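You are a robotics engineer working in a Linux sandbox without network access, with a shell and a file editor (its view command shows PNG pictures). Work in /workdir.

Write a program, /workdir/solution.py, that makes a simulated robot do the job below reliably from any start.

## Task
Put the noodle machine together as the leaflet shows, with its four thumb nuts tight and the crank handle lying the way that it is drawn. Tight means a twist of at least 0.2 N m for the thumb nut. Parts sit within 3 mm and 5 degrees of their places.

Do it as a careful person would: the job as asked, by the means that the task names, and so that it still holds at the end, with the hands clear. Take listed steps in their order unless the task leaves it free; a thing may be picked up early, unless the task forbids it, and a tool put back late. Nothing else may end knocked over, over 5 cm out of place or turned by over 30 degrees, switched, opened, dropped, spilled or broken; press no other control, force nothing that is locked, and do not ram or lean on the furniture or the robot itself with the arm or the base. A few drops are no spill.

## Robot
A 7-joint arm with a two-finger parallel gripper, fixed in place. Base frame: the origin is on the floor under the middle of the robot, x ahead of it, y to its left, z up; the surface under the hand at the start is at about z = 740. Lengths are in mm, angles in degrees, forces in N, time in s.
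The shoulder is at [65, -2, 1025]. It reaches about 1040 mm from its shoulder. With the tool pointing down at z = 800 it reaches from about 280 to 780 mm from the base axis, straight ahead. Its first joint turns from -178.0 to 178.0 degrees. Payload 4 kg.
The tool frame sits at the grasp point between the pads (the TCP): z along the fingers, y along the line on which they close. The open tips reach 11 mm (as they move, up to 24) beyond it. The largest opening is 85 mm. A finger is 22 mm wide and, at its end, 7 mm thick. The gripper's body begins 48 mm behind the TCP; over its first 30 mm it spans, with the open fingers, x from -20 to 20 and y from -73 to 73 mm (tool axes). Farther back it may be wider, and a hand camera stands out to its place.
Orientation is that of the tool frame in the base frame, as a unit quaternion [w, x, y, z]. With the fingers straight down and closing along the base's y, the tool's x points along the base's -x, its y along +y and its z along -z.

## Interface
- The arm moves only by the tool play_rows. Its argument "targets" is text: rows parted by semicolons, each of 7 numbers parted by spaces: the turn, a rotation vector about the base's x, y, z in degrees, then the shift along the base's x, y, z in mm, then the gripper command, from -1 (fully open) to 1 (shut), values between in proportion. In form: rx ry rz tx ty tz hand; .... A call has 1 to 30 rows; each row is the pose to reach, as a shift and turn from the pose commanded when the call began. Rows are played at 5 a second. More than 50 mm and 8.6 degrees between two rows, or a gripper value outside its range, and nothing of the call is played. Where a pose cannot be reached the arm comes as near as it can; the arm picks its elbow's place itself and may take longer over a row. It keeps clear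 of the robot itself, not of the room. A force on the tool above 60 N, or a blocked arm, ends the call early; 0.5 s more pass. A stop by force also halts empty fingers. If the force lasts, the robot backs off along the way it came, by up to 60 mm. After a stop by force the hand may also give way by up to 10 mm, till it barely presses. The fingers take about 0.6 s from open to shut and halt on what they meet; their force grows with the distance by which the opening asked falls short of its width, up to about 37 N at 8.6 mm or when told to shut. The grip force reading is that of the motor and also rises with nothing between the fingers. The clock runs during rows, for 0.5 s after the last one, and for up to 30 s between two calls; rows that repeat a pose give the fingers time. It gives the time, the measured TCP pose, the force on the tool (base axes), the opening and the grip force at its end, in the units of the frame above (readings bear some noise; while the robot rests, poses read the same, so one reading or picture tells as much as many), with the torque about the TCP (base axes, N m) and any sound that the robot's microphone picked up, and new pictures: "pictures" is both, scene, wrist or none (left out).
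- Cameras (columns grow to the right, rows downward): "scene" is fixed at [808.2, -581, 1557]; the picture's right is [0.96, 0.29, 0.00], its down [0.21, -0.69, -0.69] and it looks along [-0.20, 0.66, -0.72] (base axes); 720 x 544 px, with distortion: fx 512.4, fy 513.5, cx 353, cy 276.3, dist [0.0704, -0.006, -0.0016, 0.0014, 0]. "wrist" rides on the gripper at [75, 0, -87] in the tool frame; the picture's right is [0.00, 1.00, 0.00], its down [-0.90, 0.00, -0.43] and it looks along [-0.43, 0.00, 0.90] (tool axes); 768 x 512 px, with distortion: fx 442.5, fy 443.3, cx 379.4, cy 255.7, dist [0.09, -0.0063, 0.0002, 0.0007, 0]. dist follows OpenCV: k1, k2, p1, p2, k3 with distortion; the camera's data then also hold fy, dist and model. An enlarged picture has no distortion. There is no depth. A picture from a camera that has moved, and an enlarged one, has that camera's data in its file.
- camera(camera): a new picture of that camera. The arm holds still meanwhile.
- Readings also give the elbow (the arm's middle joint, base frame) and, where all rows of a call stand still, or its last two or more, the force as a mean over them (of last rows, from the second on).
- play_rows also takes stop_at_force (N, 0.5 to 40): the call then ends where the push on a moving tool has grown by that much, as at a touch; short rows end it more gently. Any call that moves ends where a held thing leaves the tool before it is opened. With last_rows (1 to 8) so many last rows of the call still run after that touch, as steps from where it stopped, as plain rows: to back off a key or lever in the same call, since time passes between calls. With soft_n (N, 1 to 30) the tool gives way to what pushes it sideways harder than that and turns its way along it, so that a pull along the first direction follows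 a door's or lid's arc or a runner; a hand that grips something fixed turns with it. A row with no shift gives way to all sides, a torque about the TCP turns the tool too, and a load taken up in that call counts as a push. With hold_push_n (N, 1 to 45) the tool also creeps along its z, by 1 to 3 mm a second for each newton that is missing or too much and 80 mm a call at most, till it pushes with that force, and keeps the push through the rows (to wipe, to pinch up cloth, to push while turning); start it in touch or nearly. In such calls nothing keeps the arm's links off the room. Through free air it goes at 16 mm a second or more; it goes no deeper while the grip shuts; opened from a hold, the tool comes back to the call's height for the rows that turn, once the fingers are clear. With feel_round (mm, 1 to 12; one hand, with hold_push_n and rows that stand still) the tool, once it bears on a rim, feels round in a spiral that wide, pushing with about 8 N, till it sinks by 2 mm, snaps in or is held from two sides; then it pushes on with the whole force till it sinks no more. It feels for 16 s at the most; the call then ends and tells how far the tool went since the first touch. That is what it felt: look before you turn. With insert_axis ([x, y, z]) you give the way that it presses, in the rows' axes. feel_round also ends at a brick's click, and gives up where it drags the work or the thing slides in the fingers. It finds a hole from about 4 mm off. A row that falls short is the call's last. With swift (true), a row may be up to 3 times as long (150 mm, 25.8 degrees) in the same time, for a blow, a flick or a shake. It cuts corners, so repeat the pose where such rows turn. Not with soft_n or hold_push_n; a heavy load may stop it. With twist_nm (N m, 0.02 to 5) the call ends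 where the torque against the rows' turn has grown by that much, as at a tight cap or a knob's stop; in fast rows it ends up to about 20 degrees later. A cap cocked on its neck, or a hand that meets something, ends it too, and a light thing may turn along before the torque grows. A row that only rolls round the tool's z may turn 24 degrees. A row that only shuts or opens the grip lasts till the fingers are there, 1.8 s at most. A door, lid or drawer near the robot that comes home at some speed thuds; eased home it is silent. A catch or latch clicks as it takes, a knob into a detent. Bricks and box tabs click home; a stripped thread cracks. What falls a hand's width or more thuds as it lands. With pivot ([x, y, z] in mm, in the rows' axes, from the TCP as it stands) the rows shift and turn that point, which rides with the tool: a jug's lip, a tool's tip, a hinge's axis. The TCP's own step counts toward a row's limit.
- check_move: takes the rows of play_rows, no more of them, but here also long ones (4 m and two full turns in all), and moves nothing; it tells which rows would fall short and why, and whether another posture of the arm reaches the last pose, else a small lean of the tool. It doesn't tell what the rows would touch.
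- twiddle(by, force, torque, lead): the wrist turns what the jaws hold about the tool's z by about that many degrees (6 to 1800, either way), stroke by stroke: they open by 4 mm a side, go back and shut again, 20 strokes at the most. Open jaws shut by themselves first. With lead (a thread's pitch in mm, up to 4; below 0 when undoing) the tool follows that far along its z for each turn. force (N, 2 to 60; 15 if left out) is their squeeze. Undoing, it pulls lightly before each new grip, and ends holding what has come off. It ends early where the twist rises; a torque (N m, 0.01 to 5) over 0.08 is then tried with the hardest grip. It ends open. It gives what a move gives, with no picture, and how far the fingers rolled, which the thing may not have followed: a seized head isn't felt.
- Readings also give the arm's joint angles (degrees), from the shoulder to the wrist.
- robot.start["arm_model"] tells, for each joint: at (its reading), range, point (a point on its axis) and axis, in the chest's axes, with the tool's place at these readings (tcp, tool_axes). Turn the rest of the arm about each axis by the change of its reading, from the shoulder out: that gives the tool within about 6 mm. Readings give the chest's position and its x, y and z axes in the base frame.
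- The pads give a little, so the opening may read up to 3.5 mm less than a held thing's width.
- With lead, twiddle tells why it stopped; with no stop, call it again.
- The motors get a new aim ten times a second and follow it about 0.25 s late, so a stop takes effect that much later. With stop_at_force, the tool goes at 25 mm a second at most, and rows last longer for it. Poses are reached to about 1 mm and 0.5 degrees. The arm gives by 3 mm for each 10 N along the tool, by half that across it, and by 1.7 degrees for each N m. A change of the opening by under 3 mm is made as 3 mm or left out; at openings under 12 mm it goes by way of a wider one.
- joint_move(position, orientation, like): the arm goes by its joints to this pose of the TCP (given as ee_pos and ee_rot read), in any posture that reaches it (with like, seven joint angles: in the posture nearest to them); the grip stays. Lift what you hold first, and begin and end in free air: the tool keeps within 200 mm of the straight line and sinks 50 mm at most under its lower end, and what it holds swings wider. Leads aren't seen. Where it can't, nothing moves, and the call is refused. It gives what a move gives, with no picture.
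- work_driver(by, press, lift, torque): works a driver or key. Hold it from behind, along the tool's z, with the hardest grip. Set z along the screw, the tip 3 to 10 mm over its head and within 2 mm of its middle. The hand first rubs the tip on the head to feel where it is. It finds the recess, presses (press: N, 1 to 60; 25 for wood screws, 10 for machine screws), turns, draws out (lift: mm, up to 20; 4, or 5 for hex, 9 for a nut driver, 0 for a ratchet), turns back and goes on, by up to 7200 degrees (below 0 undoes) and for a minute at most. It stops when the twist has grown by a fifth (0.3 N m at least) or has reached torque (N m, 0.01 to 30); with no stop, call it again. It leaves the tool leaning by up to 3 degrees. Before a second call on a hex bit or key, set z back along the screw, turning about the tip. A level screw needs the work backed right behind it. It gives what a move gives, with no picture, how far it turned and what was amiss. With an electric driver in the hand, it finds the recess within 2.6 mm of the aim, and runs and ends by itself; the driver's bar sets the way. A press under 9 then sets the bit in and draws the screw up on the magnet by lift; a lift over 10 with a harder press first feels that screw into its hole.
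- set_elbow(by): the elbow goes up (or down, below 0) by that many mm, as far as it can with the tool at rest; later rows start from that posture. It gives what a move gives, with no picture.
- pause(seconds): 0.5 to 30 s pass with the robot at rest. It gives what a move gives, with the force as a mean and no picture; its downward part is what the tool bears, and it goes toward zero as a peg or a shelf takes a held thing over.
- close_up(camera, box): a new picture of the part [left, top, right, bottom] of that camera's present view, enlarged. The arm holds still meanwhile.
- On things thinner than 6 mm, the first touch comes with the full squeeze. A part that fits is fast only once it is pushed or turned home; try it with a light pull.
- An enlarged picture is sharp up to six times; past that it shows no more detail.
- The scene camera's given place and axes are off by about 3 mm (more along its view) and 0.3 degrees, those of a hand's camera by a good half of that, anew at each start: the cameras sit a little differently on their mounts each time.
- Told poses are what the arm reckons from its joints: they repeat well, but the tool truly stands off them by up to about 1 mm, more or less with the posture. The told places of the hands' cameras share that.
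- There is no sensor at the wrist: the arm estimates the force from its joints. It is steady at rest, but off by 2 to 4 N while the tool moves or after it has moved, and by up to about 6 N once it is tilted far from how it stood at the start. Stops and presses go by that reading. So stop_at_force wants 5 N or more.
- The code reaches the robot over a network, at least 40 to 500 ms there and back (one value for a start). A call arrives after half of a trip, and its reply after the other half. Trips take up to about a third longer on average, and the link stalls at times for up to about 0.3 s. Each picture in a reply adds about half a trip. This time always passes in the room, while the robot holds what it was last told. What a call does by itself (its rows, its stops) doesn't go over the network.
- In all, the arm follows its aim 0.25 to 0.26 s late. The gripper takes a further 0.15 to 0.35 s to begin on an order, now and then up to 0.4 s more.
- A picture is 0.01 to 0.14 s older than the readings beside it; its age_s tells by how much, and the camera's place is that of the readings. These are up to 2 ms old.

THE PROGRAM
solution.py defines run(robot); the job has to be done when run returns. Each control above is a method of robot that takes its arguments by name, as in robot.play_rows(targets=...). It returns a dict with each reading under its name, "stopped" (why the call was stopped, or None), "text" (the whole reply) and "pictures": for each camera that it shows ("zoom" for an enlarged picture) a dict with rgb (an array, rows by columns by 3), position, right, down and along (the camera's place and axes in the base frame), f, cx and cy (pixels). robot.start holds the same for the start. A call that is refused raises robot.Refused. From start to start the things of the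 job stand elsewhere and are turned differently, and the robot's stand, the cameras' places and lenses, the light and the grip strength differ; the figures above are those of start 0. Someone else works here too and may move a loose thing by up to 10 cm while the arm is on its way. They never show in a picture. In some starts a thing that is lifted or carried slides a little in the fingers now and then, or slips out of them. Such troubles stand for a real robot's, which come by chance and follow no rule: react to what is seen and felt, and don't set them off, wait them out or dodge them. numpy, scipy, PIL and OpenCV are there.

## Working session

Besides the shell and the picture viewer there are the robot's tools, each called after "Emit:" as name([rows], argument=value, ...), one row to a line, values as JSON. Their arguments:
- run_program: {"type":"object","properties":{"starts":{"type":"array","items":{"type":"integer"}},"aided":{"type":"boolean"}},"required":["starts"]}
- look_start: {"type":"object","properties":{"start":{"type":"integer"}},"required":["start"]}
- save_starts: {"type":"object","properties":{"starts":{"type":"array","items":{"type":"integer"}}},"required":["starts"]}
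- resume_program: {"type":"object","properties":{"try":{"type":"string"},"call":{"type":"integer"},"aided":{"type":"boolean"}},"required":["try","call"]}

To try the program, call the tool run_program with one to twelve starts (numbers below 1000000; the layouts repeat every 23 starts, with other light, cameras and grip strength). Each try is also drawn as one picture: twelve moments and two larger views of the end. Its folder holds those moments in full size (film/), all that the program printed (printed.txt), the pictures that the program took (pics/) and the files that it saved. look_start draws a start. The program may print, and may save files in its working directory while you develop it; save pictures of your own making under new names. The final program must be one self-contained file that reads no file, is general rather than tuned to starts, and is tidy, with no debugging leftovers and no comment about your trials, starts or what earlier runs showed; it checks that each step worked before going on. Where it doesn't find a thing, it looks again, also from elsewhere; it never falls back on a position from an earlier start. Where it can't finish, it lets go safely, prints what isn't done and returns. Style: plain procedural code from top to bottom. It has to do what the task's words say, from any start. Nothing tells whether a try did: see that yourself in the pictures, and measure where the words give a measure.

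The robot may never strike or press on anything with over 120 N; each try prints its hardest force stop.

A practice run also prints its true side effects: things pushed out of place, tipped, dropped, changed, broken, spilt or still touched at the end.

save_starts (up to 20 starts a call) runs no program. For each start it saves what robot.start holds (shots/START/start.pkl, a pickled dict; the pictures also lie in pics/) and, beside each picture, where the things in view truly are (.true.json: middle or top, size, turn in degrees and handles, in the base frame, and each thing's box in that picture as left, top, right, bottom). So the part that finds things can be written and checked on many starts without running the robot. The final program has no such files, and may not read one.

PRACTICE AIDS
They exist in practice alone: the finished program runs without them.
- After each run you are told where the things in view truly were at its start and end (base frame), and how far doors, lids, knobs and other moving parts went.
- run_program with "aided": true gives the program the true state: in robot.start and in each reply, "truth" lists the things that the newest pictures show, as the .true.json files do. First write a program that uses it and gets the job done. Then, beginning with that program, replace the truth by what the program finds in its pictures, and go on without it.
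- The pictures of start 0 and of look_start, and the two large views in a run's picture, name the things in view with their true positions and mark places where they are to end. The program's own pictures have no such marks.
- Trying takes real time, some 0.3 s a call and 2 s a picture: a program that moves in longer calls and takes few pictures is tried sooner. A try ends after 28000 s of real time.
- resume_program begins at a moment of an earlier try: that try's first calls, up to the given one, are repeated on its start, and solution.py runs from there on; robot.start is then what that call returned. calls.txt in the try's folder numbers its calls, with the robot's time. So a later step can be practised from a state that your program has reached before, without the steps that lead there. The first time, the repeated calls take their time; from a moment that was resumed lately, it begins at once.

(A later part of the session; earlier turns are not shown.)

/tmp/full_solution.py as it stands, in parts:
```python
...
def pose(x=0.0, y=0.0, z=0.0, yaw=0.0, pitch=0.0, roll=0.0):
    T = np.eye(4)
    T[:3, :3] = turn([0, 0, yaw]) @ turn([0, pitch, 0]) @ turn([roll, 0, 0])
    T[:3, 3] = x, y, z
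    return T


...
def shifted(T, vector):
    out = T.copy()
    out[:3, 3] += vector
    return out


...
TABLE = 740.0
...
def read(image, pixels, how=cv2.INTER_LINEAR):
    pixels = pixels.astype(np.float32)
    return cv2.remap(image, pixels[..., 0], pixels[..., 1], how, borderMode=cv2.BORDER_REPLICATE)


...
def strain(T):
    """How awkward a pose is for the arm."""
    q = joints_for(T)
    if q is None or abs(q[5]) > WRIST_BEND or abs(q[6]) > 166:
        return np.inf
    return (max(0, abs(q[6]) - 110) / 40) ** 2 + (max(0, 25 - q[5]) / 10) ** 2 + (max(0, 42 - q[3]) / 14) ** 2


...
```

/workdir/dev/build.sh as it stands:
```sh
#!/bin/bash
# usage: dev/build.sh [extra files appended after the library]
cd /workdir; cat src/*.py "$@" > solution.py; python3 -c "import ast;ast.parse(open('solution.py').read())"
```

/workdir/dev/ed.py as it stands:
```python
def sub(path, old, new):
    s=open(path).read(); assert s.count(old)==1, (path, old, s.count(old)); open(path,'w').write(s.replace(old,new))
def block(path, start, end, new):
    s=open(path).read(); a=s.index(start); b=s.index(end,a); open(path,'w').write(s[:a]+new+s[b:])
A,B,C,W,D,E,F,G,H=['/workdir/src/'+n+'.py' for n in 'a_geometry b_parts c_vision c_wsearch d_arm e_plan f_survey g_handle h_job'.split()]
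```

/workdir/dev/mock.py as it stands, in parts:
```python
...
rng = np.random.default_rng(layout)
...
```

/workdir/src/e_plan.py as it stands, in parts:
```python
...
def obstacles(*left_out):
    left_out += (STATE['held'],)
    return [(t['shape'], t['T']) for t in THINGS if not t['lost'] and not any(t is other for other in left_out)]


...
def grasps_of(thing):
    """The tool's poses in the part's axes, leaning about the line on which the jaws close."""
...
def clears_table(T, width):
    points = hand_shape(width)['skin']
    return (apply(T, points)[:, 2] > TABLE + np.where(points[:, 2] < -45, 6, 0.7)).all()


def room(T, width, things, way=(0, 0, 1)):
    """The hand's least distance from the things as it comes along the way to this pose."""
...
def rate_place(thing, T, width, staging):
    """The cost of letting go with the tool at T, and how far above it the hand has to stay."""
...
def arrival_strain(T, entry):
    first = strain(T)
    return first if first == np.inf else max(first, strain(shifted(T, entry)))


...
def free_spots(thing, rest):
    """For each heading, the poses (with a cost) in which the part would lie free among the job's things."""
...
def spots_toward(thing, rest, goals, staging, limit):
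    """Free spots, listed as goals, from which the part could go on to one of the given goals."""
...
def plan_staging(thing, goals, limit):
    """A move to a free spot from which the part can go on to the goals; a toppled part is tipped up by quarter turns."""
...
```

```bash
cd /workdir && cat src/g_handle.py
```

```text
# ---------------------------------------------------------------- taking and setting down


def feel_to(T, force=10.0):
    """Move gently to a pose; tells whether the hand met something on the way."""
    stopped = follow([T], 5.0, stop_at_force=force)['stopped']
    check_load()
    return bool(stopped)


def raise_hand(height):
    free = shifted(STATE['tool'], 20 * way_out(STATE['tool']) * (STATE['held'] is None))
    rest = height - (free - STATE['tool'])[2, 3]
    follow([within_reach(shifted(free, [0, 0, h])) for h in np.linspace(0, rest, 5)], 25.0 if STATE['held'] is None else 10.0)
    check_load()


def give_up_on(thing, why):
    STATE['misses'].append((thing['name'], middle_of(thing['name'], thing['T'])))
    lose(thing)
    raise Trouble(why)


def sight(thing):
    """Make sure from close by that a loose thing lies where it is thought to, and refine its pose."""
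    view, name, was = look(), thing['name'], thing['T']
    if thing['on'] is not None:
        cradle = thing['on']
        T, score = refit_thing(cradle, [view], 4.0)
        note('  cradle', np.round(step_of(inverse(cradle['T']) @ T), 1), round(score, 2))
        if score < least_score('cradle'):
            lose(cradle)
            raise Trouble('the cradle is not where it was')
        move_thing(cradle, T)
    T, score = refit_thing(thing, [view], 6.0)
    if thing['on'] is None and not thing['askew']:
        search = search_area([view], was[:3, 3], 60 + thing['shape']['radius'])
        for rest in RESTS[name] if thing['fallen'] else RESTS[name][:1]:
            for U, rival in matches(name, search, 3, rest, thing)[:1]:
                note('  rival', np.round(middle_of(name, U) - middle_of(name, was), 1), np.round(U[2, :3], 1), round(rival, 2))
                same = np.linalg.norm(middle_of(name, U) - middle_of(name, T)) < thing['shape']['radius'] or score < least_score(name)
                if same and rival > (1.15 if U[2, :3] @ T[2, :3] > 0.9 else 1.0) * score and in_sight(thing, U, [view]):
                    T, score = U, rival
    note('  sight', name, np.round(step_of(inverse(was) @ T), 1), round(score, 2))
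    if score < least_score(name) * (1.0 if thing['askew'] else 0.7):
        give_up_on(thing, 'the %s is not where it was' % name)
    move_thing(thing, tidied(name, T))
    if thing['askew']:
        thing['askew'] = thing['askew'] + [view]


def mark_load(thing, grasp):
    """Learn where the gripped part's edges show while it still lies as it was seen; later pictures are held against these."""
    tool, shape = STATE['tool'], thing['shape']
    T = tool @ inverse(grasp['G']) if thing['askew'] else thing['T']
    view, others = look(), obstacles(thing)
    U, score = fit(shape, T, [view], [1, 1, 0.05, 0.02, 0.02, 0.5], [2.5, 2.5, 0, 0, 0, 0], level(shifted(T, tool[:3, 3] - T[:3, 3])), others)
    note('  gripped', np.round(step_of(inverse(tool) @ U @ grasp['G']), 1), round(score, 2))
    T = U if score > 0.2 else tool @ inverse(grasp['G'])
    index = visible_edges(shape, T, view, others)
    marks = {key: shape[key][index] for key in ('points', 'tangent', 'n1', 'n2', 'length')}
    if len(index) > 5:
        profile = edge_profiles(shape, T, view, index, 6)
        offset, merit = nearest_edges(profile, 1.3)
        size = (profile['points'] - view['T'][:3, 3]) @ view['T'][:3, 2] / view['lens'][0]
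        marks['points'] = apply(inverse(T), profile['points'] + (offset * size)[:, None] * profile['normal'] @ view['T'][:3, :2].T)
        marks = {key: values[merit > 0.2] for key, values in marks.items()}
    note('  marks', len(marks['points']), 'of', len(index))
    STATE.update({'held': thing, 'hold': STATE['width'], 'in hand': inverse(tool) @ T, 'as taken': inverse(tool) @ T,
                  'marks': dict(shape, **marks, sharp=np.ones(len(marks['points']), bool), radius=0)})
    thing.update(on=None, askew=[])


def take(thing, plan):
    """Look at a part from close by and grip it. Returns False where it turns out to need another grasp."""
    STATE['grip'] = -1.0
    for _ in range(3):
        travel(look_pose(thing['T'] @ plan['G']))
        sight(thing)
        cost, opening = rate_pick(thing, plan)
        T = thing['T'] @ plan['G']
        if cost + strain(T) > 25:
            return False
        if pose_error(look_pose(T))[0] < 12 and pose_error(look_pose(T))[1] < 10:
            break
    set_opening(opening)
    follow([shifted(T, [0, 0, 45])], 20.0)
    met = feel_to(T)
    note('  down', met, np.round(step_of(inverse(T) @ STATE['tool']), 1))
    if met and pose_error(T)[0] > 2.5:
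        give_up_on(thing, 'the fingers met something at the ' + thing['name'])
    settle(T)
    reply = set_opening(plan['width'] - 14 if plan['width'] > 27 else 0)
    note('  closed', reply['grip_width'], reply['gripper_force'], np.round(step_of(inverse(T) @ STATE['tool']), 1), reply['force'], 't=%.1f' % reply['time'])
    if not max(1.2, plan['width'] - 3.6) < STATE['width'] < plan['width'] + 2.5:
        set_opening(max(opening, STATE['width'] + 4))
        give_up_on(thing, 'the fingers missed the ' + thing['name'])
    return True


def sight_load(view):
    """See how the part sits in the fingers: it may have slid down along the pads, or turned between them."""
    thing, tool = STATE['held'], STATE['tool']
    pads = tool @ pose(z=tip_length(STATE['hold']) - 6)
    pads[:3, :3] = np.column_stack([np.cross(tool[:3, 1], way_out(tool)), tool[:3, 1], way_out(tool)])
    turning = 1.0 if thing['name'] == 'finger guard' else 0.15
    tries = [fit(STATE['marks'], tool @ STATE['in hand'], [dict(view, hand=[])], [0.15 * k, 0.15, 0.4 * k, turning, 0.4 * k, turning], reach, pads)
             for k, reach in ((1, None), (3, [6, 0, 14, 0, 24, 0]))]
    T, score = tries[1] if tries[1][1] > 1.25 * tries[0][1] else tries[0]
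    note('  load', [(np.round(step_of(inverse(pads) @ U @ inverse(tool @ STATE['as taken']) @ pads), 1), round(float(s), 2)) for U, s in tries])
    if score > 0.2:
        STATE['in hand'], view['hand'] = inverse(tool) @ T, view['hand'][:1] + [(thing['shape'], T)]


def sight_frame(view):
    """Make sure that the frame stands where it did, and refine its pose if enough of its edges show, both ways."""
    frame = named('frame')[0]
    T = shifted(frame['T'], [0, 0, TABLE - frame['T'][2, 3]])
    T, score = fit(frame['shape'], T, [view], [1, 1, 0.25, 0.001, 0.001, 0.08], [4, 4, 0, 0, 0, 1.5], others=obstacles(frame))
    note('  frame', np.round(step_of(inverse(frame['T']) @ T), 2), round(score, 2))
    if score < 0.2:
        lose(frame)
        raise Trouble('the frame is not where it was')
    tangents = frame['shape']['tangent'][visible_edges(frame['shape'], T, view, obstacles(frame))]
    if (abs(tangents[:, :2]) < 0.5).sum(0).min() > 80:
        move_thing(frame, T)


def line_up(seat, offset):
    """Hold the part at the offset from its seat (both in the frame's axes), as the camera sees the two."""
    frame = named('frame')[0]
    for _ in range(4):
        view = look()
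        sight_load(view)
        sight_frame(view)
        T = frame['T'] @ shifted(seat, offset) @ inverse(STATE['in hand'])
        if joints_for(T) is None or pose_error(T)[1] > 12:
            raise Trouble('the %s has turned too far in the fingers' % STATE['held']['name'])
        off, turned = pose_error(T)
        if off > 5:
            settle(shifted(T, [0, 0, max(0, STATE['tool'][2, 3] - T[2, 3])]), 1.5, 1.0)
            if feel_to(T) and pose_error(T)[0] > 3:
                raise Trouble('something is in the way over the frame')
        settle(T)
        check_load()
        if off < 1.5 and turned < 1:
            break


def let_go():
    thing = STATE['held']
    thing.update(T=STATE['tool'] @ STATE['in hand'], lost=False)
    set_opening(release_width(STATE['hold']))
    STATE['held'] = None


def set_down(goal):
    """Stand the held part on the table."""
    thing = STATE['held']
    carry(goal @ inverse(STATE['in hand']))
    sight_load(look())
    T = goal @ inverse(STATE['in hand'])
    if joints_for(T) is None or not clears_table(shifted(T, [0, 0, 4]), STATE['hold']):
        T = shifted(STATE['tool'], [0, 0, TABLE - apply(STATE['tool'], carried_points())[:, 2].min()])
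    settle(shifted(T, [0, 0, max(10, STATE['tool'][2, 3] - T[2, 3])]), 1.5, 1.0)
    met = feel_to(shifted(T, [0, 0, -2]), 7.0)
    note('  set down', met, np.round(STATE['tool'][:3, 3] - T[:3, 3], 1))
    if STATE['tool'][2, 3] > T[2, 3] + 15:
        STATE['misses'].append(('room', middle_of(thing['name'], goal)))
        raise Trouble('something is in the way on the table')
    let_go()
    thing['T'] = tidied(thing['name'], goal)
    raise_hand(50)


def put_aside():
    """Stand the held part on a free spot, upright if that can be done with this grip."""
    thing, G, options = STATE['held'], inverse(STATE['in hand']), []
    thing['T'] = STATE['tool'] @ STATE['in hand']
    for rank, rest in enumerate(rest @ S for rest in RESTS[thing['name']] for S in HALF_TURNS):
        for same_heading in free_spots(thing, rest) if (rest @ G)[2, 2] < -0.5 else []:
            options += [(cost + strain(T @ G) + 3 * bool(rank > 1) + 20 * (1 - trust('room', middle_of(thing['name'], T), 50)), T) for T, cost in same_heading[::5]]
    options = sorted(options, key=lambda option: option[0])[:40]
    rated = [(cost + min(20, rate_place(thing, shifted(T @ G, [0, 0, 3]), STATE['hold'], True)[0]), T) for cost, T in options]
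    if not rated:
        raise Trouble('there is no room to put the %s down' % thing['name'])
    set_down(min(rated, key=lambda option: option[0])[1])
    thing['fallen'] = True


# ---------------------------------------------------------------- fitting the parts

ARM_GIVES = 8.0


def insert(name, seat, entry, drop):
    """Bring the held part from its entry to its seat; where it catches, look again and feel for the way in."""
    frame, way = named('frame')[0], entry / np.linalg.norm(entry)
    slack = {'thumb nut': 9.0, 'crank handle': 3.0}.get(name, 4.0)
    for attempt in range(4):
        line_up(seat, entry)
        outward = frame['T'][:3, :3] @ way
        T = shifted(frame['T'] @ seat @ inverse(STATE['in hand']), drop * outward)
        met = feel_to(shifted(T, -1.5 * outward * (drop == 0)))
        note('  placed', met, np.round(frame['T'][:3, :3].T @ (STATE['tool'][:3, 3] - T[:3, 3]), 1), STATE['reply']['force'])
        if (STATE['tool'][:3, 3] - T[:3, 3]) @ outward > slack and (attempt > 0 or name == 'crank handle') and drop == 0:
            play([STATE['tool']] * 5, hold_push_n=10, feel_round=4, insert_axis=list(-outward))
            check_load()
            note('  felt', np.round(frame['T'][:3, :3].T @ (STATE['tool'][:3, 3] - T[:3, 3]), 1), STATE['reply']['stopped'])
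        left = (STATE['tool'][:3, 3] - T[:3, 3]) @ outward
        if left < slack:
            return
        follow([shifted(STATE['tool'], (np.linalg.norm(entry) - left - drop) * outward)], 8.0)
        check_load()
    raise Trouble('the %s does not go in' % name)


def turn_nut(seat, calls, **options):
    """Twiddle the nut on its stud until that stops, with the finger tips kept just over the bar. Tells why it stopped."""
    for _ in range(calls):
        reply = take_reading(STATE['robot'].twiddle(force=20, **options))
        note('  twiddle', np.round(STATE['tool'][:3, 3] - seat[:3, 3], 1), reply.get('fingers rolled'), reply['grip_width'], reply['stopped'])
        if reply['stopped']:
            return reply['stopped']
        STATE['grip'] = grip_command(36)
        feel_to(shifted(STATE['tool'], seat[:3, 3] - (4.5 + tip_length(25)) * STATE['tool'][:3, 2] - STATE['tool'][:3, 3]))
    return ''


def screw_down(nut, seat):
    """Turn a nut that sits on its stud until it is tight."""
    STATE['held'] = None
    nut.update(T=seat, lost=False)
    ending = turn_nut(seat, 8, by=1800, torque=0.35, lead=1.0)
    set_opening(38)
    twist = re.search(r'at about ([\d.]+) N m', ending)
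    return 'rose to the torque' in ending or bool(twist) and float(twist.group(1)) >= 0.27


def screw_off(nut, seat):
    """Take a nut that did not tighten off its stud again."""
    feel_to(shifted(STATE['tool'], seat[:3, 3] - (4.5 + tip_length(25)) * STATE['tool'][:3, 2] - STATE['tool'][:3, 3]))
    turn_nut(seat, 5, by=-1800, torque=0.6, lead=-1.0)
    if not 21 < STATE['width'] < 28:
        set_opening(38)
        lose(nut)
        raise Trouble('the thumb nut has left its stud')
    STATE['grip'] = 1.0
    nut['T'] = shifted(seat, STATE['tool'][:3, 3] + (4.5 + tip_length(25)) * STATE['tool'][:3, 2] - seat[:3, 3])
    mark_load(nut, {'G': inverse(nut['T']) @ STATE['tool']})
    if feel_to(shifted(STATE['tool'], [0, 0, 20]), 12.0):
        let_go()
    raise Trouble('the thumb nut does not tighten')


def misfit(name, T, place):
    """How far a pose is from a place in the frame, as a share of what may be allowed."""
    seat = named('frame')[0]['T'] @ pose(*place)
    axes = [0] if 'roller' in name else [2] if name == 'thumb nut' else [0, 2]
    cosines = (seat[:3, axes] * T[:3, axes]).sum(0)
    cosines[0] = cosines[0] if name in SYMMETRIES and name != 'ribbed roller' else abs(cosines[0])
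    off = apply(T, SOCKET_END) - apply(seat, SOCKET_END) if name == 'crank handle' else middle_of(name, T) - middle_of(name, seat)
    return max(np.linalg.norm(off) / 3.0, np.degrees(np.arccos(min(1.0, cosines.min()))) / (9.0 if name == 'crank handle' else 5.0))


def sits_rightly(thing, place):
    """See that the part which was let go sits at its place."""
    view = look()
    sight_frame(view)
    name, seat = thing['name'], thing['T']
    if name == 'crank handle':
        T, score = fit(thing['shape'], seat, [view], [1, 0.1, 0.1, 2, 1, 0.5], [12, 0, 0, 8, 0, 0], seat @ pose(*SOCKET_END), obstacles(thing))
    else:
        T, score = fit(thing['shape'], seat, [view], [0.3, 0.3, 1, 0.3, 0.3, 0.3], [0, 0, 12, 0, 0, 0], level(seat), obstacles(thing))
    note('  check', np.round(step_of(inverse(level(seat)) @ T @ inverse(seat) @ level(seat)), 1), round(score, 2), 'misfit %.2f' % misfit(name, T, place))
    return score > 0.7 * least_score(name) and misfit(name, T, place) < 1


def fit_part(name, place):
    """Bring one more part of this kind to its place, or to a handier spot on the way there."""
    frame = named('frame')[0]
    loose = [thing for thing in named(name) if thing['on'] is not frame and not thing['lost']]
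    if frame['lost'] or not loose:
        raise Trouble('the %s is not to be found' % ('frame' if frame['lost'] else name))
    for thing in loose:
        if name != 'thumb nut' and misfit(name, thing['T'], place) < 1:
            thing.update(on=frame, place=place, askew=[])
            return
    thing, plan = choose_move(loose, goals_for(name, place))
    if plan is None:
        give_up_on(loose[0], 'there is no way to bring the %s to its place' % name)
    note('STEP', name, place, 'staging %s cost %.1f drop %d opening %d width %.1f' % tuple(plan[k] for k in ('staging', 'total', 'drop', 'opening', 'width')), 'lean %d' % np.degrees(np.arccos(-(thing['T'] @ plan['G'])[2, 2] * 0.99999)), np.round(thing['T'][:3, 3]), np.round(thing['T'][2, :3], 1), '->', np.round(plan['goal'][2, :3], 1), 't=%.0f' % STATE['reply']['time'])
    STATE['trouble spot'] = thing['T'][:3, 3]
    seat, entry = inverse(frame['T']) @ plan['goal'], entry_of(name, place)
    if not take(thing, plan):
        return
    mark_load(thing, plan)
    if plan['staging']:
        set_down(plan['goal'])
        return
    carry(frame['T'] @ shifted(seat, entry + [0, 0, 15]) @ inverse(STATE['in hand']))
    STATE['trouble spot'] = apply(frame['T'], place)
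    insert(name, seat, entry, plan['drop'])
    if name != 'thumb nut':
        let_go()
    elif not screw_down(thing, frame['T'] @ pose(*place)):
        screw_off(thing, frame['T'] @ pose(*place))
    thing.update(T=frame['T'] @ (pose(*place) if name == 'thumb nut' else seat), on=frame, place=place)
    raise_hand(60)
    if not sits_rightly(thing, place):
        lose(thing)
        raise Trouble('the %s does not sit rightly' % name)


def make_room():
    """Where the leaflet is in the crank's way, slide the frame a little, as soon as the things round it allow that."""
    frame = named('frame')[0]
    plan = not frame['lost'] and crank_room(frame['T']) < 8 and plan_move(frame, drag_goals(frame), True, 16.0)
    if plan and take(frame, plan):
        T = plan['goal'] @ inverse(frame['T']) @ STATE['tool']
        pull = T[:3, 3] - STATE['tool'][:3, 3]
        reply = follow([shifted(T, ARM_GIVES * pull / np.linalg.norm(pull))], 4.0, stop_at_force=40)
        note('DRAG', np.round(step_of(inverse(frame['T']) @ plan['goal']), 1), reply['stopped'], reply['force'], reply['wrist_torque'], reply['grip_width'])
        set_opening(plan['opening'])
        move_thing(frame, plan['goal'])
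        STATE['trouble spot'] = frame['T'][:3, 3]
        recover()


def recover():
    """After trouble: free the hand, and see how things now stand."""
    if STATE['held'] is not None:
        put_aside()
    else:
        raise_hand(60)
    STATE['grip'] = -1.0
    lost = [thing['T'][:3, 3] for thing in lost_things() if thing['T'] is not None]
    review(lost[0] if lost else STATE['trouble spot'])
```

```bash
cd /workdir && cat dev/mock.py; cat /tmp/c5.py; cat dev/env.py
```

```text
# crude offline stand-in for the robot: only to exercise the program's branches
# usage: python3 dev/mock.py LAYOUT [first_step] [event ...]   events: move:N:dx:dy:dyaw (at Nth approach), drop:N:rest, slide:N:dz:pitch, frame:N:dx:dy
import sys, os, pickle, runpy, time, glob, numpy as np, cv2
exec(open('/workdir/dev/tools.py').read())
layout, first, events = int(sys.argv[1]), int(sys.argv[2]), [e.split(':') for e in sys.argv[3:]]
os.makedirs('/tmp/mock%d' % layout, exist_ok=True); os.chdir('/tmp/mock%d' % layout); open('log.txt', 'w')
P = {}; exec(compile(open('/workdir/solution.py').read(), 'solution.py', 'exec'), P)
globals().update({k: P[k] for k in 'pose inverse apply nudge shifted SHAPES hand_shape clearance skin_of WRIST_CAMERA joints_for ConvexHull Rotation turn heading tip_length step_of STEPS box'.split()})
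rng = np.random.default_rng(layout)
W = [{'name': n, 'T': T.copy()} for n, T in pickle.load(open('/workdir/dev/worlds.pkl', 'rb'))[layout]]
F = [t for t in W if t['name'] == 'frame'][0]
while sum(t['name'] == 'thumb nut' for t in W) < 4:
    T = pose(*F['T'][:3, 3], -45) @ pose(rng.uniform(-200, 420), rng.uniform(-200, -60))
    if clearance(apply(T, skin_of(SHAPES['thumb nut'])), [(SHAPES[t['name']], t['T']) for t in W], 40) >= 35 and 340 < np.hypot(T[0, 3] - 60, T[1, 3]) < 760: W.append({'name': 'thumb nut', 'T': T})
FACES = {}
def faces(key, shape):
    if key not in FACES:
        FACES[key] = []
        for s in shape['solids']:
            h = ConvexHull(s); FACES[key].append((s[h.simplices], h.equations[:, :3]))
    return FACES[key]
COL = {'frame': (40, 110, 80), 'bearing block': (170, 130, 40), 'finger guard': (190, 50, 40), 'catcher': (235, 235, 230), 'clamp bar': (50, 50, 55), 'cradle': (190, 150, 90), 'leaflet': (230, 225, 210), 'hand': (30, 30, 30)}
class Refused(Exception): pass
class Robot:
    Refused = Refused
    def __init__(s):
        s.tool, s.width, s.held, s.t, s.picks, s.turns, s.near = pose(248, 387, 1051, 180) @ pose(roll=180), 85.0, None, 0.0, 0, 0, 0
        s.start = s.reply(); s.start['pictures'] = {'scene': loadpic(glob.glob('/workdir/shots/%d/pics/*scene.png' % layout)[0])}
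    def reply(s, stopped=None, **more):
        x, y, z, w = Rotation.from_matrix(s.tool[:3, :3]).as_quat(); q = joints_for(s.tool) if 'shoulder' in P['STATE'] else None
        s.t += 1
        return dict({'time': s.t, 'ee_pos': list(s.tool[:3, 3]), 'ee_rot': [w, x, y, z], 'grip_width': s.width, 'gripper_force': 0, 'force': [0, 0, 0], 'wrist_torque': [0, 0, 0], 'stopped': stopped, 'text': '',
                     'joint angles': list(q) if q is not None else [0] * 7, 'elbow': [0, 0, 1500], 'chest position': [0, 0, 1025.0]}, **more)
    def others(s): return [(SHAPES[t['name']], t['T']) for t in W if t is not s.held]
    def release(s, rest=None):
        t, s.held = s.held, None; sh = SHAPES[t['name']]
        for n, p in STEPS:
            d = (inverse(F['T'] @ pose(*p)) @ t['T'])[:3, 3]
            if n == t['name'] and np.hypot(*d[:2]) < 3 and -3 < d[2] < 17 and rest is None:
                t['T'][:3, 3] = (F['T'] @ pose(*p))[:3, 3]; t['in'] = True; return
        if rest is not None: t['T'] = pose(*t['T'][:2, 3] + rng.uniform(-20, 20, 2), 800, heading(t['T']) + 20, *rest)
        t['T'][2, 3] -= apply(t['T'], np.vstack(sh['solids']))[:, 2].min() - 740
    def play_rows(s, targets, stop_at_force=None, **o):
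        rows = np.array([r.split() for r in targets.split(';')], float); base = s.tool.copy(); assert len(rows) <= 30
        d = np.diff(np.vstack([np.zeros(7), rows]), axis=0)
        if np.linalg.norm(d[:, 3:6], axis=1).max() > 50.01 or np.linalg.norm(d[:, :3], axis=1).max() > 12: raise Refused('row too long')
        for r in rows:
            T = shifted(base, r[3:6]); T[:3, :3] = turn(r[:3]) @ base[:3, :3]
            moving = np.linalg.norm(T[:3, 3] - s.tool[:3, 3]) > 0.5
            if moving and T[2, 3] < 1000:
                pts = apply(T, hand_shape(s.width)['skin'])
                if s.held and not s.held['name'] in ('thumb nut', 'clamp bar', 'finger guard', 'feed chute', 'crank handle'): pts = np.vstack([pts, apply(T @ s.inhand, skin_of(SHAPES[s.held['name']]))])
                hit = [t['name'] for t in W if t is not s.held and clearance(pts, [(SHAPES[t['name']], t['T'])], 1) < -2.6]
                if hit or pts[:, 2].min() < 737:
                    print('   mock: contact', hit, 'guarded' if stop_at_force else 'UNGUARDED', np.round(T[:3, 3])); return s.reply('force')
            s.tool = T
            if s.held:
                s.held['T'] = T @ s.inhand
                for e in events:
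                    if e[0] in ('drop', 'slide', 'frame') and int(e[1]) == s.picks and T[2, 3] > s.z0 + 9 and np.linalg.norm(T[:2, 3] - s.xy0) > (0 if e[0] == "slide" else 25):
                        print('   mock:', e); e[1] = -1
                        if e[0] == 'drop': s.release([float(v) for v in e[2:4]]); s.width = 0.0; return s.reply('the held thing left the tool')
                        if e[0] == 'slide': s.inhand = pose(0, 0, float(e[2]), pitch=float(e[3])) @ s.inhand
                        if e[0] == 'frame':
                            for t in W:
                                if t is F or t.get('in'): t['T'] = shifted(t['T'], [float(e[2]), float(e[3]), 0])
            want = (1 - r[6]) * 42.5
            if want > s.width + 1:
                s.width = want
                if s.held: s.release()
            elif want < s.width - 1 and not s.held:
                while s.width > want and not s.held:
                    s.width = max(want, s.width - 0.5); z = tip_length(s.width)
                    pads = [apply(T, [(x, k * s.width / 2, z - h) for x in np.arange(-11, 12, 2.) for h in np.arange(0, 36, 2.)]) for k in (-1, 1)]
                    for t in W:
                        if np.linalg.norm(t['T'][:3, 3] - T[:3, 3]) < 200 and all(clearance(p, [(SHAPES[t['name']], t['T'])], 2) < 0.3 for p in pads) or \
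                           np.linalg.norm(t['T'][:3, 3] - T[:3, 3]) < 200 and sum(clearance(p, [(SHAPES[t['name']], t['T'])], 4) for p in pads) < 0.2:
                            s.held, s.inhand, s.z0, s.xy0 = t, inverse(T) @ t["T"], T[2, 3], T[:2, 3]; s.picks += 1; t['in'] = False
        return s.reply()
    def twiddle(s, **o):
        s.turns += 1
        if s.held: s.release()
        s.width = 38.0
        return s.reply('the twist at the wrist rose to the torque asked for' if s.turns % 3 == 0 else None, **{'fingers rolled': 750.0})
    def set_elbow(s, **o): return s.reply()
    def pause(s, **o): return s.reply()
    def close_up(s, camera, box):
        p = s.camera(camera)['pictures']['wrist']; l, t, r, b = box; k = 768 / (r - l)
        p.update(rgb=cv2.resize(p['rgb'][t:b, l:r], None, fx=k, fy=k, interpolation=cv2.INTER_CUBIC), f=p['f'] * k, cx=(p['cx'] - l + .5) * k - .5, cy=(p['cy'] - t + .5) * k - .5)
        return s.reply(pictures={'zoom': p})
    def camera(s, camera):
        if camera == 'scene': return s.reply(pictures=s.start['pictures'])
        if not s.held and s.tool[2, 3] < 880 and s.width > 80:
            s.near += 1
            for e in events:
                if e[0] == 'move' and int(e[1]) == s.near:
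                    t = min((t for t in W if not t.get('in') and t is not F), key=lambda t: np.linalg.norm(apply(t['T'], SHAPES[t['name']]['middle']) - (s.tool @ pose(z=85))[:3, 3]))
                    group = [u for u in W if u['name'] == 'cradle' or 'roller' in u['name'] and not u.get('in')] if t['name'] == 'cradle' or 'roller' in t['name'] else [t]
                    M = pose(*t['T'][:3, 3] + [float(e[2]), float(e[3]), 0], float(e[4])) @ pose(*-t['T'][:3, 3])
                    for u in group: u['T'] = M @ u['T']
                    print('   mock: moved', t['name'])
        C = s.tool @ WRIST_CAMERA; k = 2; im = np.full((512 * k, 768 * k, 3), (150, 152, 160), np.uint8); polys = []
        for key, shape, T in [(t['name'], SHAPES[t['name']], t['T']) for t in W] + [(('hand', round(s.width)), hand_shape(s.width), s.tool)]:
            M = inverse(C) @ T
            for tri, n in faces(key, shape):
                p = tri @ M[:3, :3].T + M[:3, 3]; shade = 0.7 + 0.3 * (n @ T[:3, :3].T) @ [0.5, 0.3, 0.8]
                ok = (((n @ M[:3, :3].T) * p[:, 0]).sum(1) < 0) & (p[..., 2].min(1) > 5)
                order = apply(T, tri.reshape(-1, 3))[:, 2].min() * 1000 + apply(T, tri.reshape(-1, 3))[:, 2].max() * 300 - np.linalg.norm(p.mean((0, 1))) * 30
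                polys += [(order, ((q[:, :2] / q[:, 2:] * 442.5 + [379.4, 255.7] + 0.5) * k - 0.5) * 16, np.array(COL.get(key if isinstance(key, str) else 'hand', (105, 100, 100))) * g) for q, g in zip(p[ok], shade[ok])]
        for _, q, c in sorted(polys, key=lambda p: p[0]):
            if abs(q).max() < 1e6: cv2.fillConvexPoly(im, q.astype(np.int32), c.tolist(), cv2.LINE_8, 4)
        im = np.clip(cv2.resize(im, (768, 512), interpolation=cv2.INTER_AREA) + rng.normal(0, 1.5, (512, 768, 3)), 0, 255).astype(np.uint8)
        cv2.imwrite('%03d.png' % s.t, im[..., ::-1])
        return s.reply(pictures={'wrist': {'rgb': im, 'position': C[:3, 3], 'right': C[:3, 0], 'down': C[:3, 1], 'along': C[:3, 2], 'f': 442.5, 'cx': 379.4, 'cy': 255.7}})
if first: P['STEPS'][:] = P['STEPS'][:first] + P['STEPS'][-1:] if first > 0 else P['STEPS'][first:]
t0 = time.time(); P['run'](Robot())
print('mock', layout, 'placed', sum(bool(t.get('in')) for t in W), 'of', len(STEPS), '%.0fs' % (time.time() - t0))
exec(open('/workdir/dev/env.py').read())
def note(*a): pass
load_state('/workdir/runs/022_start22/state14.pkl')
t=[t for t in named('thumb nut') if t['on'] is None][0]
for T0 in (pose(672,96,754.9,20,180), pose(752,96,754.9,0,180), pose(533,-126,754.9,0,180), pose(800,60,754.9,0,180)):
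    t.update(T=T0, askew=[])
    for k in range(5):
        t0=time.time(); th,plan=choose_move([t],goals_for(*STEPS[14]))
        print(np.round(t['T'][:3,3]), np.round(t['T'][2,:3],1), plan and (plan['staging'], round(plan['total'],1), np.round(plan['goal'][:3,3]), np.round(plan['goal'][2,:3],1)), '%.1fs'%(time.time()-t0))
        if not plan or not plan['staging']: break
        t['T']=tidied(t['name'],plan['goal'])
import glob, time, sys
exec(open('/workdir/dev/tools.py').read())
for f in sorted(glob.glob('/workdir/src/*.py')): exec(compile(open(f).read(), f, 'exec'))
def getview(path, width=85):
    v = make_view(loadpic(path)); v['name'] = path
    if 'scene' not in path and 'zoom' not in path: v['hand'] = [(hand_shape(width), v['T'] @ inverse(WRIST_CAMERA))]
    return v
def truth(s):
    return json.load(open(glob.glob(f'/workdir/shots/{s%23}/pics/*scene*.true.json')[0]))['things']
def draw(view, items, sc=1, gain=1.4, crop=None):
    im = np.clip(255*(view['rgb']/255)**(1/gain),0,255).astype(np.uint8)
    im = cv2.resize(im,None,fx=sc,fy=sc,interpolation=cv2.INTER_CUBIC); allp=[]
    for shape,T in items:
        idx = visible_edges(shape,T,view,[it for it in items if it[1] is not T])
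        if not len(idx): continue
        pr = edge_profiles(shape,T,view,idx,3); off,m = nearest_edges(pr,1.0); allp.append(pr['pixels'])
        for p,mm in zip(pr['pixels'],m):
            q=((p+0.5)*sc-0.5)*16
            cv2.circle(im,(int(q[0]),int(q[1])),12,(0,255,255) if mm>0.25 else (255,0,0),-1,cv2.LINE_AA,4)
    if crop and allp:
        a=np.vstack(allp); lo=np.maximum(0,(a.min(0)-crop)*sc).astype(int); hi=((a.max(0)+crop)*sc).astype(int)
        im=im[lo[1]:hi[1],lo[0]:hi[0]]
    return im
def looks(run):
    """look number -> (picture path, record) for a run folder"""
    import json
    paths = sorted(glob.glob(f'/workdir/runs/{run}/pics/*_wrist.png'), key=lambda p: int(p.split('/')[-1].split('_')[0]))[1:]
    recs = {}
    try:
        for l in open(f'/workdir/runs/{run}/truth.jsonl'):
            d = json.loads(l); recs[d['look']] = d
    except OSError: pass
    return {i + 1: (p, recs.get(i + 1)) for i, p in enumerate(paths)}
def runview(run, n, err=None):
    p, d = looks(run)[n]
    v = getview(p, d['width'] if d else 85)
    import pickle
    st = sorted(glob.glob(f'/workdir/runs/{run}/state*.pkl'))
    if st: v['T'] = v['told'] @ pickle.load(open(st[0], 'rb'))[1]['camera error']
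    return v, d
def load_state(path):
    things, st, t = pickle.load(open(path, 'rb')); STATE.update(st, held=None); THINGS.clear()
    for d in things: THINGS.append(dict({'fallen': False, 'askew': []}, **dict(d, shape=SHAPES[d['name']])))
    for d in THINGS: d['on'] = d['on'] and named(d['on'])[0]
```

```bash
cd /workdir && export OMP_NUM_THREADS=1 OPENBLAS_NUM_THREADS=1; ls -la /tmp/mock2 | head; timeout -s INT 20 python3 dev/mock.py 2 2 2>&1 | tail -12
```

```text
total 30220
drwxr-xr-x  2 agent agent   4096 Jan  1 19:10 .
drwxrwxrwt 16 root  root    4096 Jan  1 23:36 ..
-rw-r--r--  1 agent agent 524655 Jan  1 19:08 002.png
-rw-r--r--  1 agent agent 523723 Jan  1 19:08 004.png
-rw-r--r--  1 agent agent 511359 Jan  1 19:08 006.png
-rw-r--r--  1 agent agent 504066 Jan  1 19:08 008.png
-rw-r--r--  1 agent agent 504524 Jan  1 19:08 010.png
-rw-r--r--  1 agent agent 504317 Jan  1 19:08 012.png
-rw-r--r--  1 agent agent 507520 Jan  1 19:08 014.png
    local = apply(inverse(T), points)
                  ~~~~~~~^^^
  File "solution.py", line 33, in inverse
    return np.linalg.inv(T)
           ~~~~~~~~~~~~~^^^
    _assert_stacked_square(a)
    ~~~~~~~~~~~~~~~~~~~~~~^^^
    if m != n:
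       ^^^^^^
KeyboardInterrupt
```

```bash
cd /workdir && export OMP_NUM_THREADS=1 OPENBLAS_NUM_THREADS=1; timeout -s INT 8 python3 dev/mock.py 2 2 2>&1 | head -8
python3 - <<'E'
exec(open('/workdir/dev/ed.py').read())
sub('/workdir/dev/mock.py', "T = pose(*F['T'][:3, 3], -45) @ pose(rng.uniform(-200, 420), rng.uniform(-200, -60))", "T = pose(*F['T'][:3, 3], -45) @ pose(rng.uniform(-300, 420), rng.uniform(-260, 0))")
sub('/workdir/dev/mock.py', "for t in W], 40) >= 35 and", "for t in W], 40) >= 25 and")
E
timeout 200 python3 dev/mock.py 2 5 drop:4:90:0 drop:8:0:90; tail -5 /tmp/mock2/log.txt
```

```text
Traceback (most recent call last):
  File "/workdir/dev/mock.py", line 14, in <module>
    if clearance(apply(T, skin_of(SHAPES['thumb nut'])), [(SHAPES[t['name']], t['T']) for t in W], 40) >= 35 and 340 < np.hypot(T[0, 3] - 60, T[1, 3]) < 760: W.append({'name': 'thumb nut', 'T': T})
       ~~~~~~~~~^^^^^^^^^^^^^^^^^^^^^^^^^^^^^^^^^^^^^^^^^^^^^^^^^^^^^^^^^^^^^^^^^^^^^^^^^^^^^^^^^^^^^^
  File "solution.py", line 188, in clearance
    local = local[((local > shape['low'] - least) & (local < shape['high'] + least)).all(1)]
                  ~~~~~~~~~~~~~~~~~~~~~~~~~~~~~~~~~~~~~~~~~~~~~~~~~~~~~~~~~~~~~~~~~~~~~~^^^
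bearing block: the bearing block slipped out of the fingers
The noodle machine is put together.
mock 2 placed 6 of 6 115s
  frame [ 0.01  0.02  0.01 -0.   -0.    0.  ] 0.54
  placed False [-1.5  0.   0. ] [0, 0, 0]
  look 52 t=162.0
  frame [ 0.   -0.05  0.02 -0.   -0.    0.  ] 0.59
  check [-0.   0.1  0.   0.1 -0.  -0.1] 0.56 misfit 0.02
```

```bash
cd /workdir && export OMP_NUM_THREADS=1 OPENBLAS_NUM_THREADS=1
python3 - <<'E'
exec(open('/workdir/dev/ed.py').read())
block(E, "def spots_toward(", "def plan_staging(", '''def spots_toward(thing, rest, goals, staging, limit):
    """Free spots, listed as goals, from which the part could go on to one of the given goals."""
    usable, others = [], obstacles(thing)
    for grasp in grasps_of(thing) if goals else []:
        lying = shifted(rest, [0, 0, TABLE]) @ grasp['G']
        if (staging or grasp['direct']) and lying[2, 2] < -0.5 and clears_table(lying, grasp['width']):
            options = [(grasp['cost'] + extra + arrival_strain(goal @ grasp['G'], entry), goal) for goal, extra, entry in goals]
            options = [option for option in sorted(options, key=lambda option: option[0])[:3] if option[0] < limit]
            usable += [(cost + rate_place(thing, goal @ grasp['G'], grasp['width'], staging)[0], grasp['G'], grasp['width'])
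                       for cost, goal in options[:3 if staging else 1]]
    usable = sorted((u for u in usable if u[0] < limit), key=lambda u: u[0])[:8]
    spots = []
    for same_heading in free_spots(thing, rest) if usable else []:
        rated = [min(((extra + cost + strain(T @ G), T, G, width) for cost, G, width in usable), key=lambda r: r[0]) for T, extra in same_heading]
        rated = [r for r in sorted(rated, key=lambda r: r[0])[:45:3] if r[0] < limit]
        roomy = ((T, cost, [0, 0, 20]) for cost, T, G, width in rated if room(T @ G, width + 10, others) > 3)
        spots += itertools.islice(roomy, 4)
    return spots


''')
E
grep -n "def block" -A8 dev/ed.py; timeout 500 python3 /tmp/c5.py
```

```text
3:def block(path, start, end, new):
4-    s=open(path).read(); a=s.index(start); b=s.index(end,a); open(path,'w').write(s[:a]+new+s[b:])
5-A,B,C,W,D,E,F,G,H=['/workdir/src/'+n+'.py' for n in 'a_geometry b_parts c_vision c_wsearch d_arm e_plan f_survey g_handle h_job'.split()]
[672.  96. 755.] [-0.  0. -1.] (True, np.float64(3.3), array([540.,  74., 753.]), array([-0.,  1.,  0.])) 12.5s
[540.  74. 753.] [-1.  0.  0.] (True, np.float64(2.5), array([544.,  80., 740.]), array([0., 0., 1.])) 3.7s
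[544.  80. 740.] [0. 0. 1.] (False, np.float64(0.5), array([ 726., -148.,  861.]), array([-0.,  0.,  1.])) 0.1s
[752.  96. 755.] [-0.  0. -1.] (True, np.float64(3.3), array([527.,  73., 753.]), array([0.5, 0.9, 0. ])) 12.1s
[527.  73. 753.] [-1. -0.  0.] (True, np.float64(2.2), array([624.,  96., 740.]), array([0., 0., 1.])) 3.7s
[624.  96. 740.] [0. 0. 1.] (False, np.float64(0.5), array([ 726., -148.,  861.]), array([-0.,  0.,  1.])) 0.1s
[ 533. -126.  755.] [-0.  0. -1.] (True, np.float64(3.7), array([ 564., -346.,  753.]), array([ 0.5, -0.9,  0. ])) 11.0s
[ 564. -346.  753.] [-1. -0.  0.] (True, np.float64(1.8), array([ 608., -400.,  740.]), array([0., 0., 1.])) 3.2s
[ 608. -400.  740.] [0. 0. 1.] (False, np.float64(0.5), array([ 726., -148.,  861.]), array([ 0., -0.,  1.])) 0.1s
[800.  60. 755.] [-0.  0. -1.] (True, np.float64(3.5), array([524.,  74., 753.]), array([0.5, 0.9, 0. ])) 11.8s
[524.  74. 753.] [-1. -0.  0.] (True, np.float64(2.2), array([624.,  96., 740.]), array([0., 0., 1.])) 3.7s
[624.  96. 740.] [0. 0. 1.] (False, np.float64(0.5), array([ 726., -148.,  861.]), array([-0.,  0.,  1.])) 0.1s
```

```bash
cd /workdir && export OMP_NUM_THREADS=1 OPENBLAS_NUM_THREADS=1; dev/build.sh; (timeout 500 python3 dev/mock.py 16 2 > /tmp/ma.txt 2>&1 &) ; timeout 500 python3 dev/mock.py 14 0 drop:13:180:0; cat /tmp/ma.txt; grep -c STEP /tmp/mock14/log.txt; grep TROUBLE /tmp/mock14/log.txt
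```

```text
   mock: ['drop', '13', '180', '0']
thumb nut: the thumb nut slipped out of the fingers
The noodle machine is put together.
mock 14 placed 18 of 18 160s
The noodle machine is put together.
mock 16 placed 3 of 3 47s
22
TROUBLE Trouble('the thumb nut slipped out of the fingers') t=246 
```

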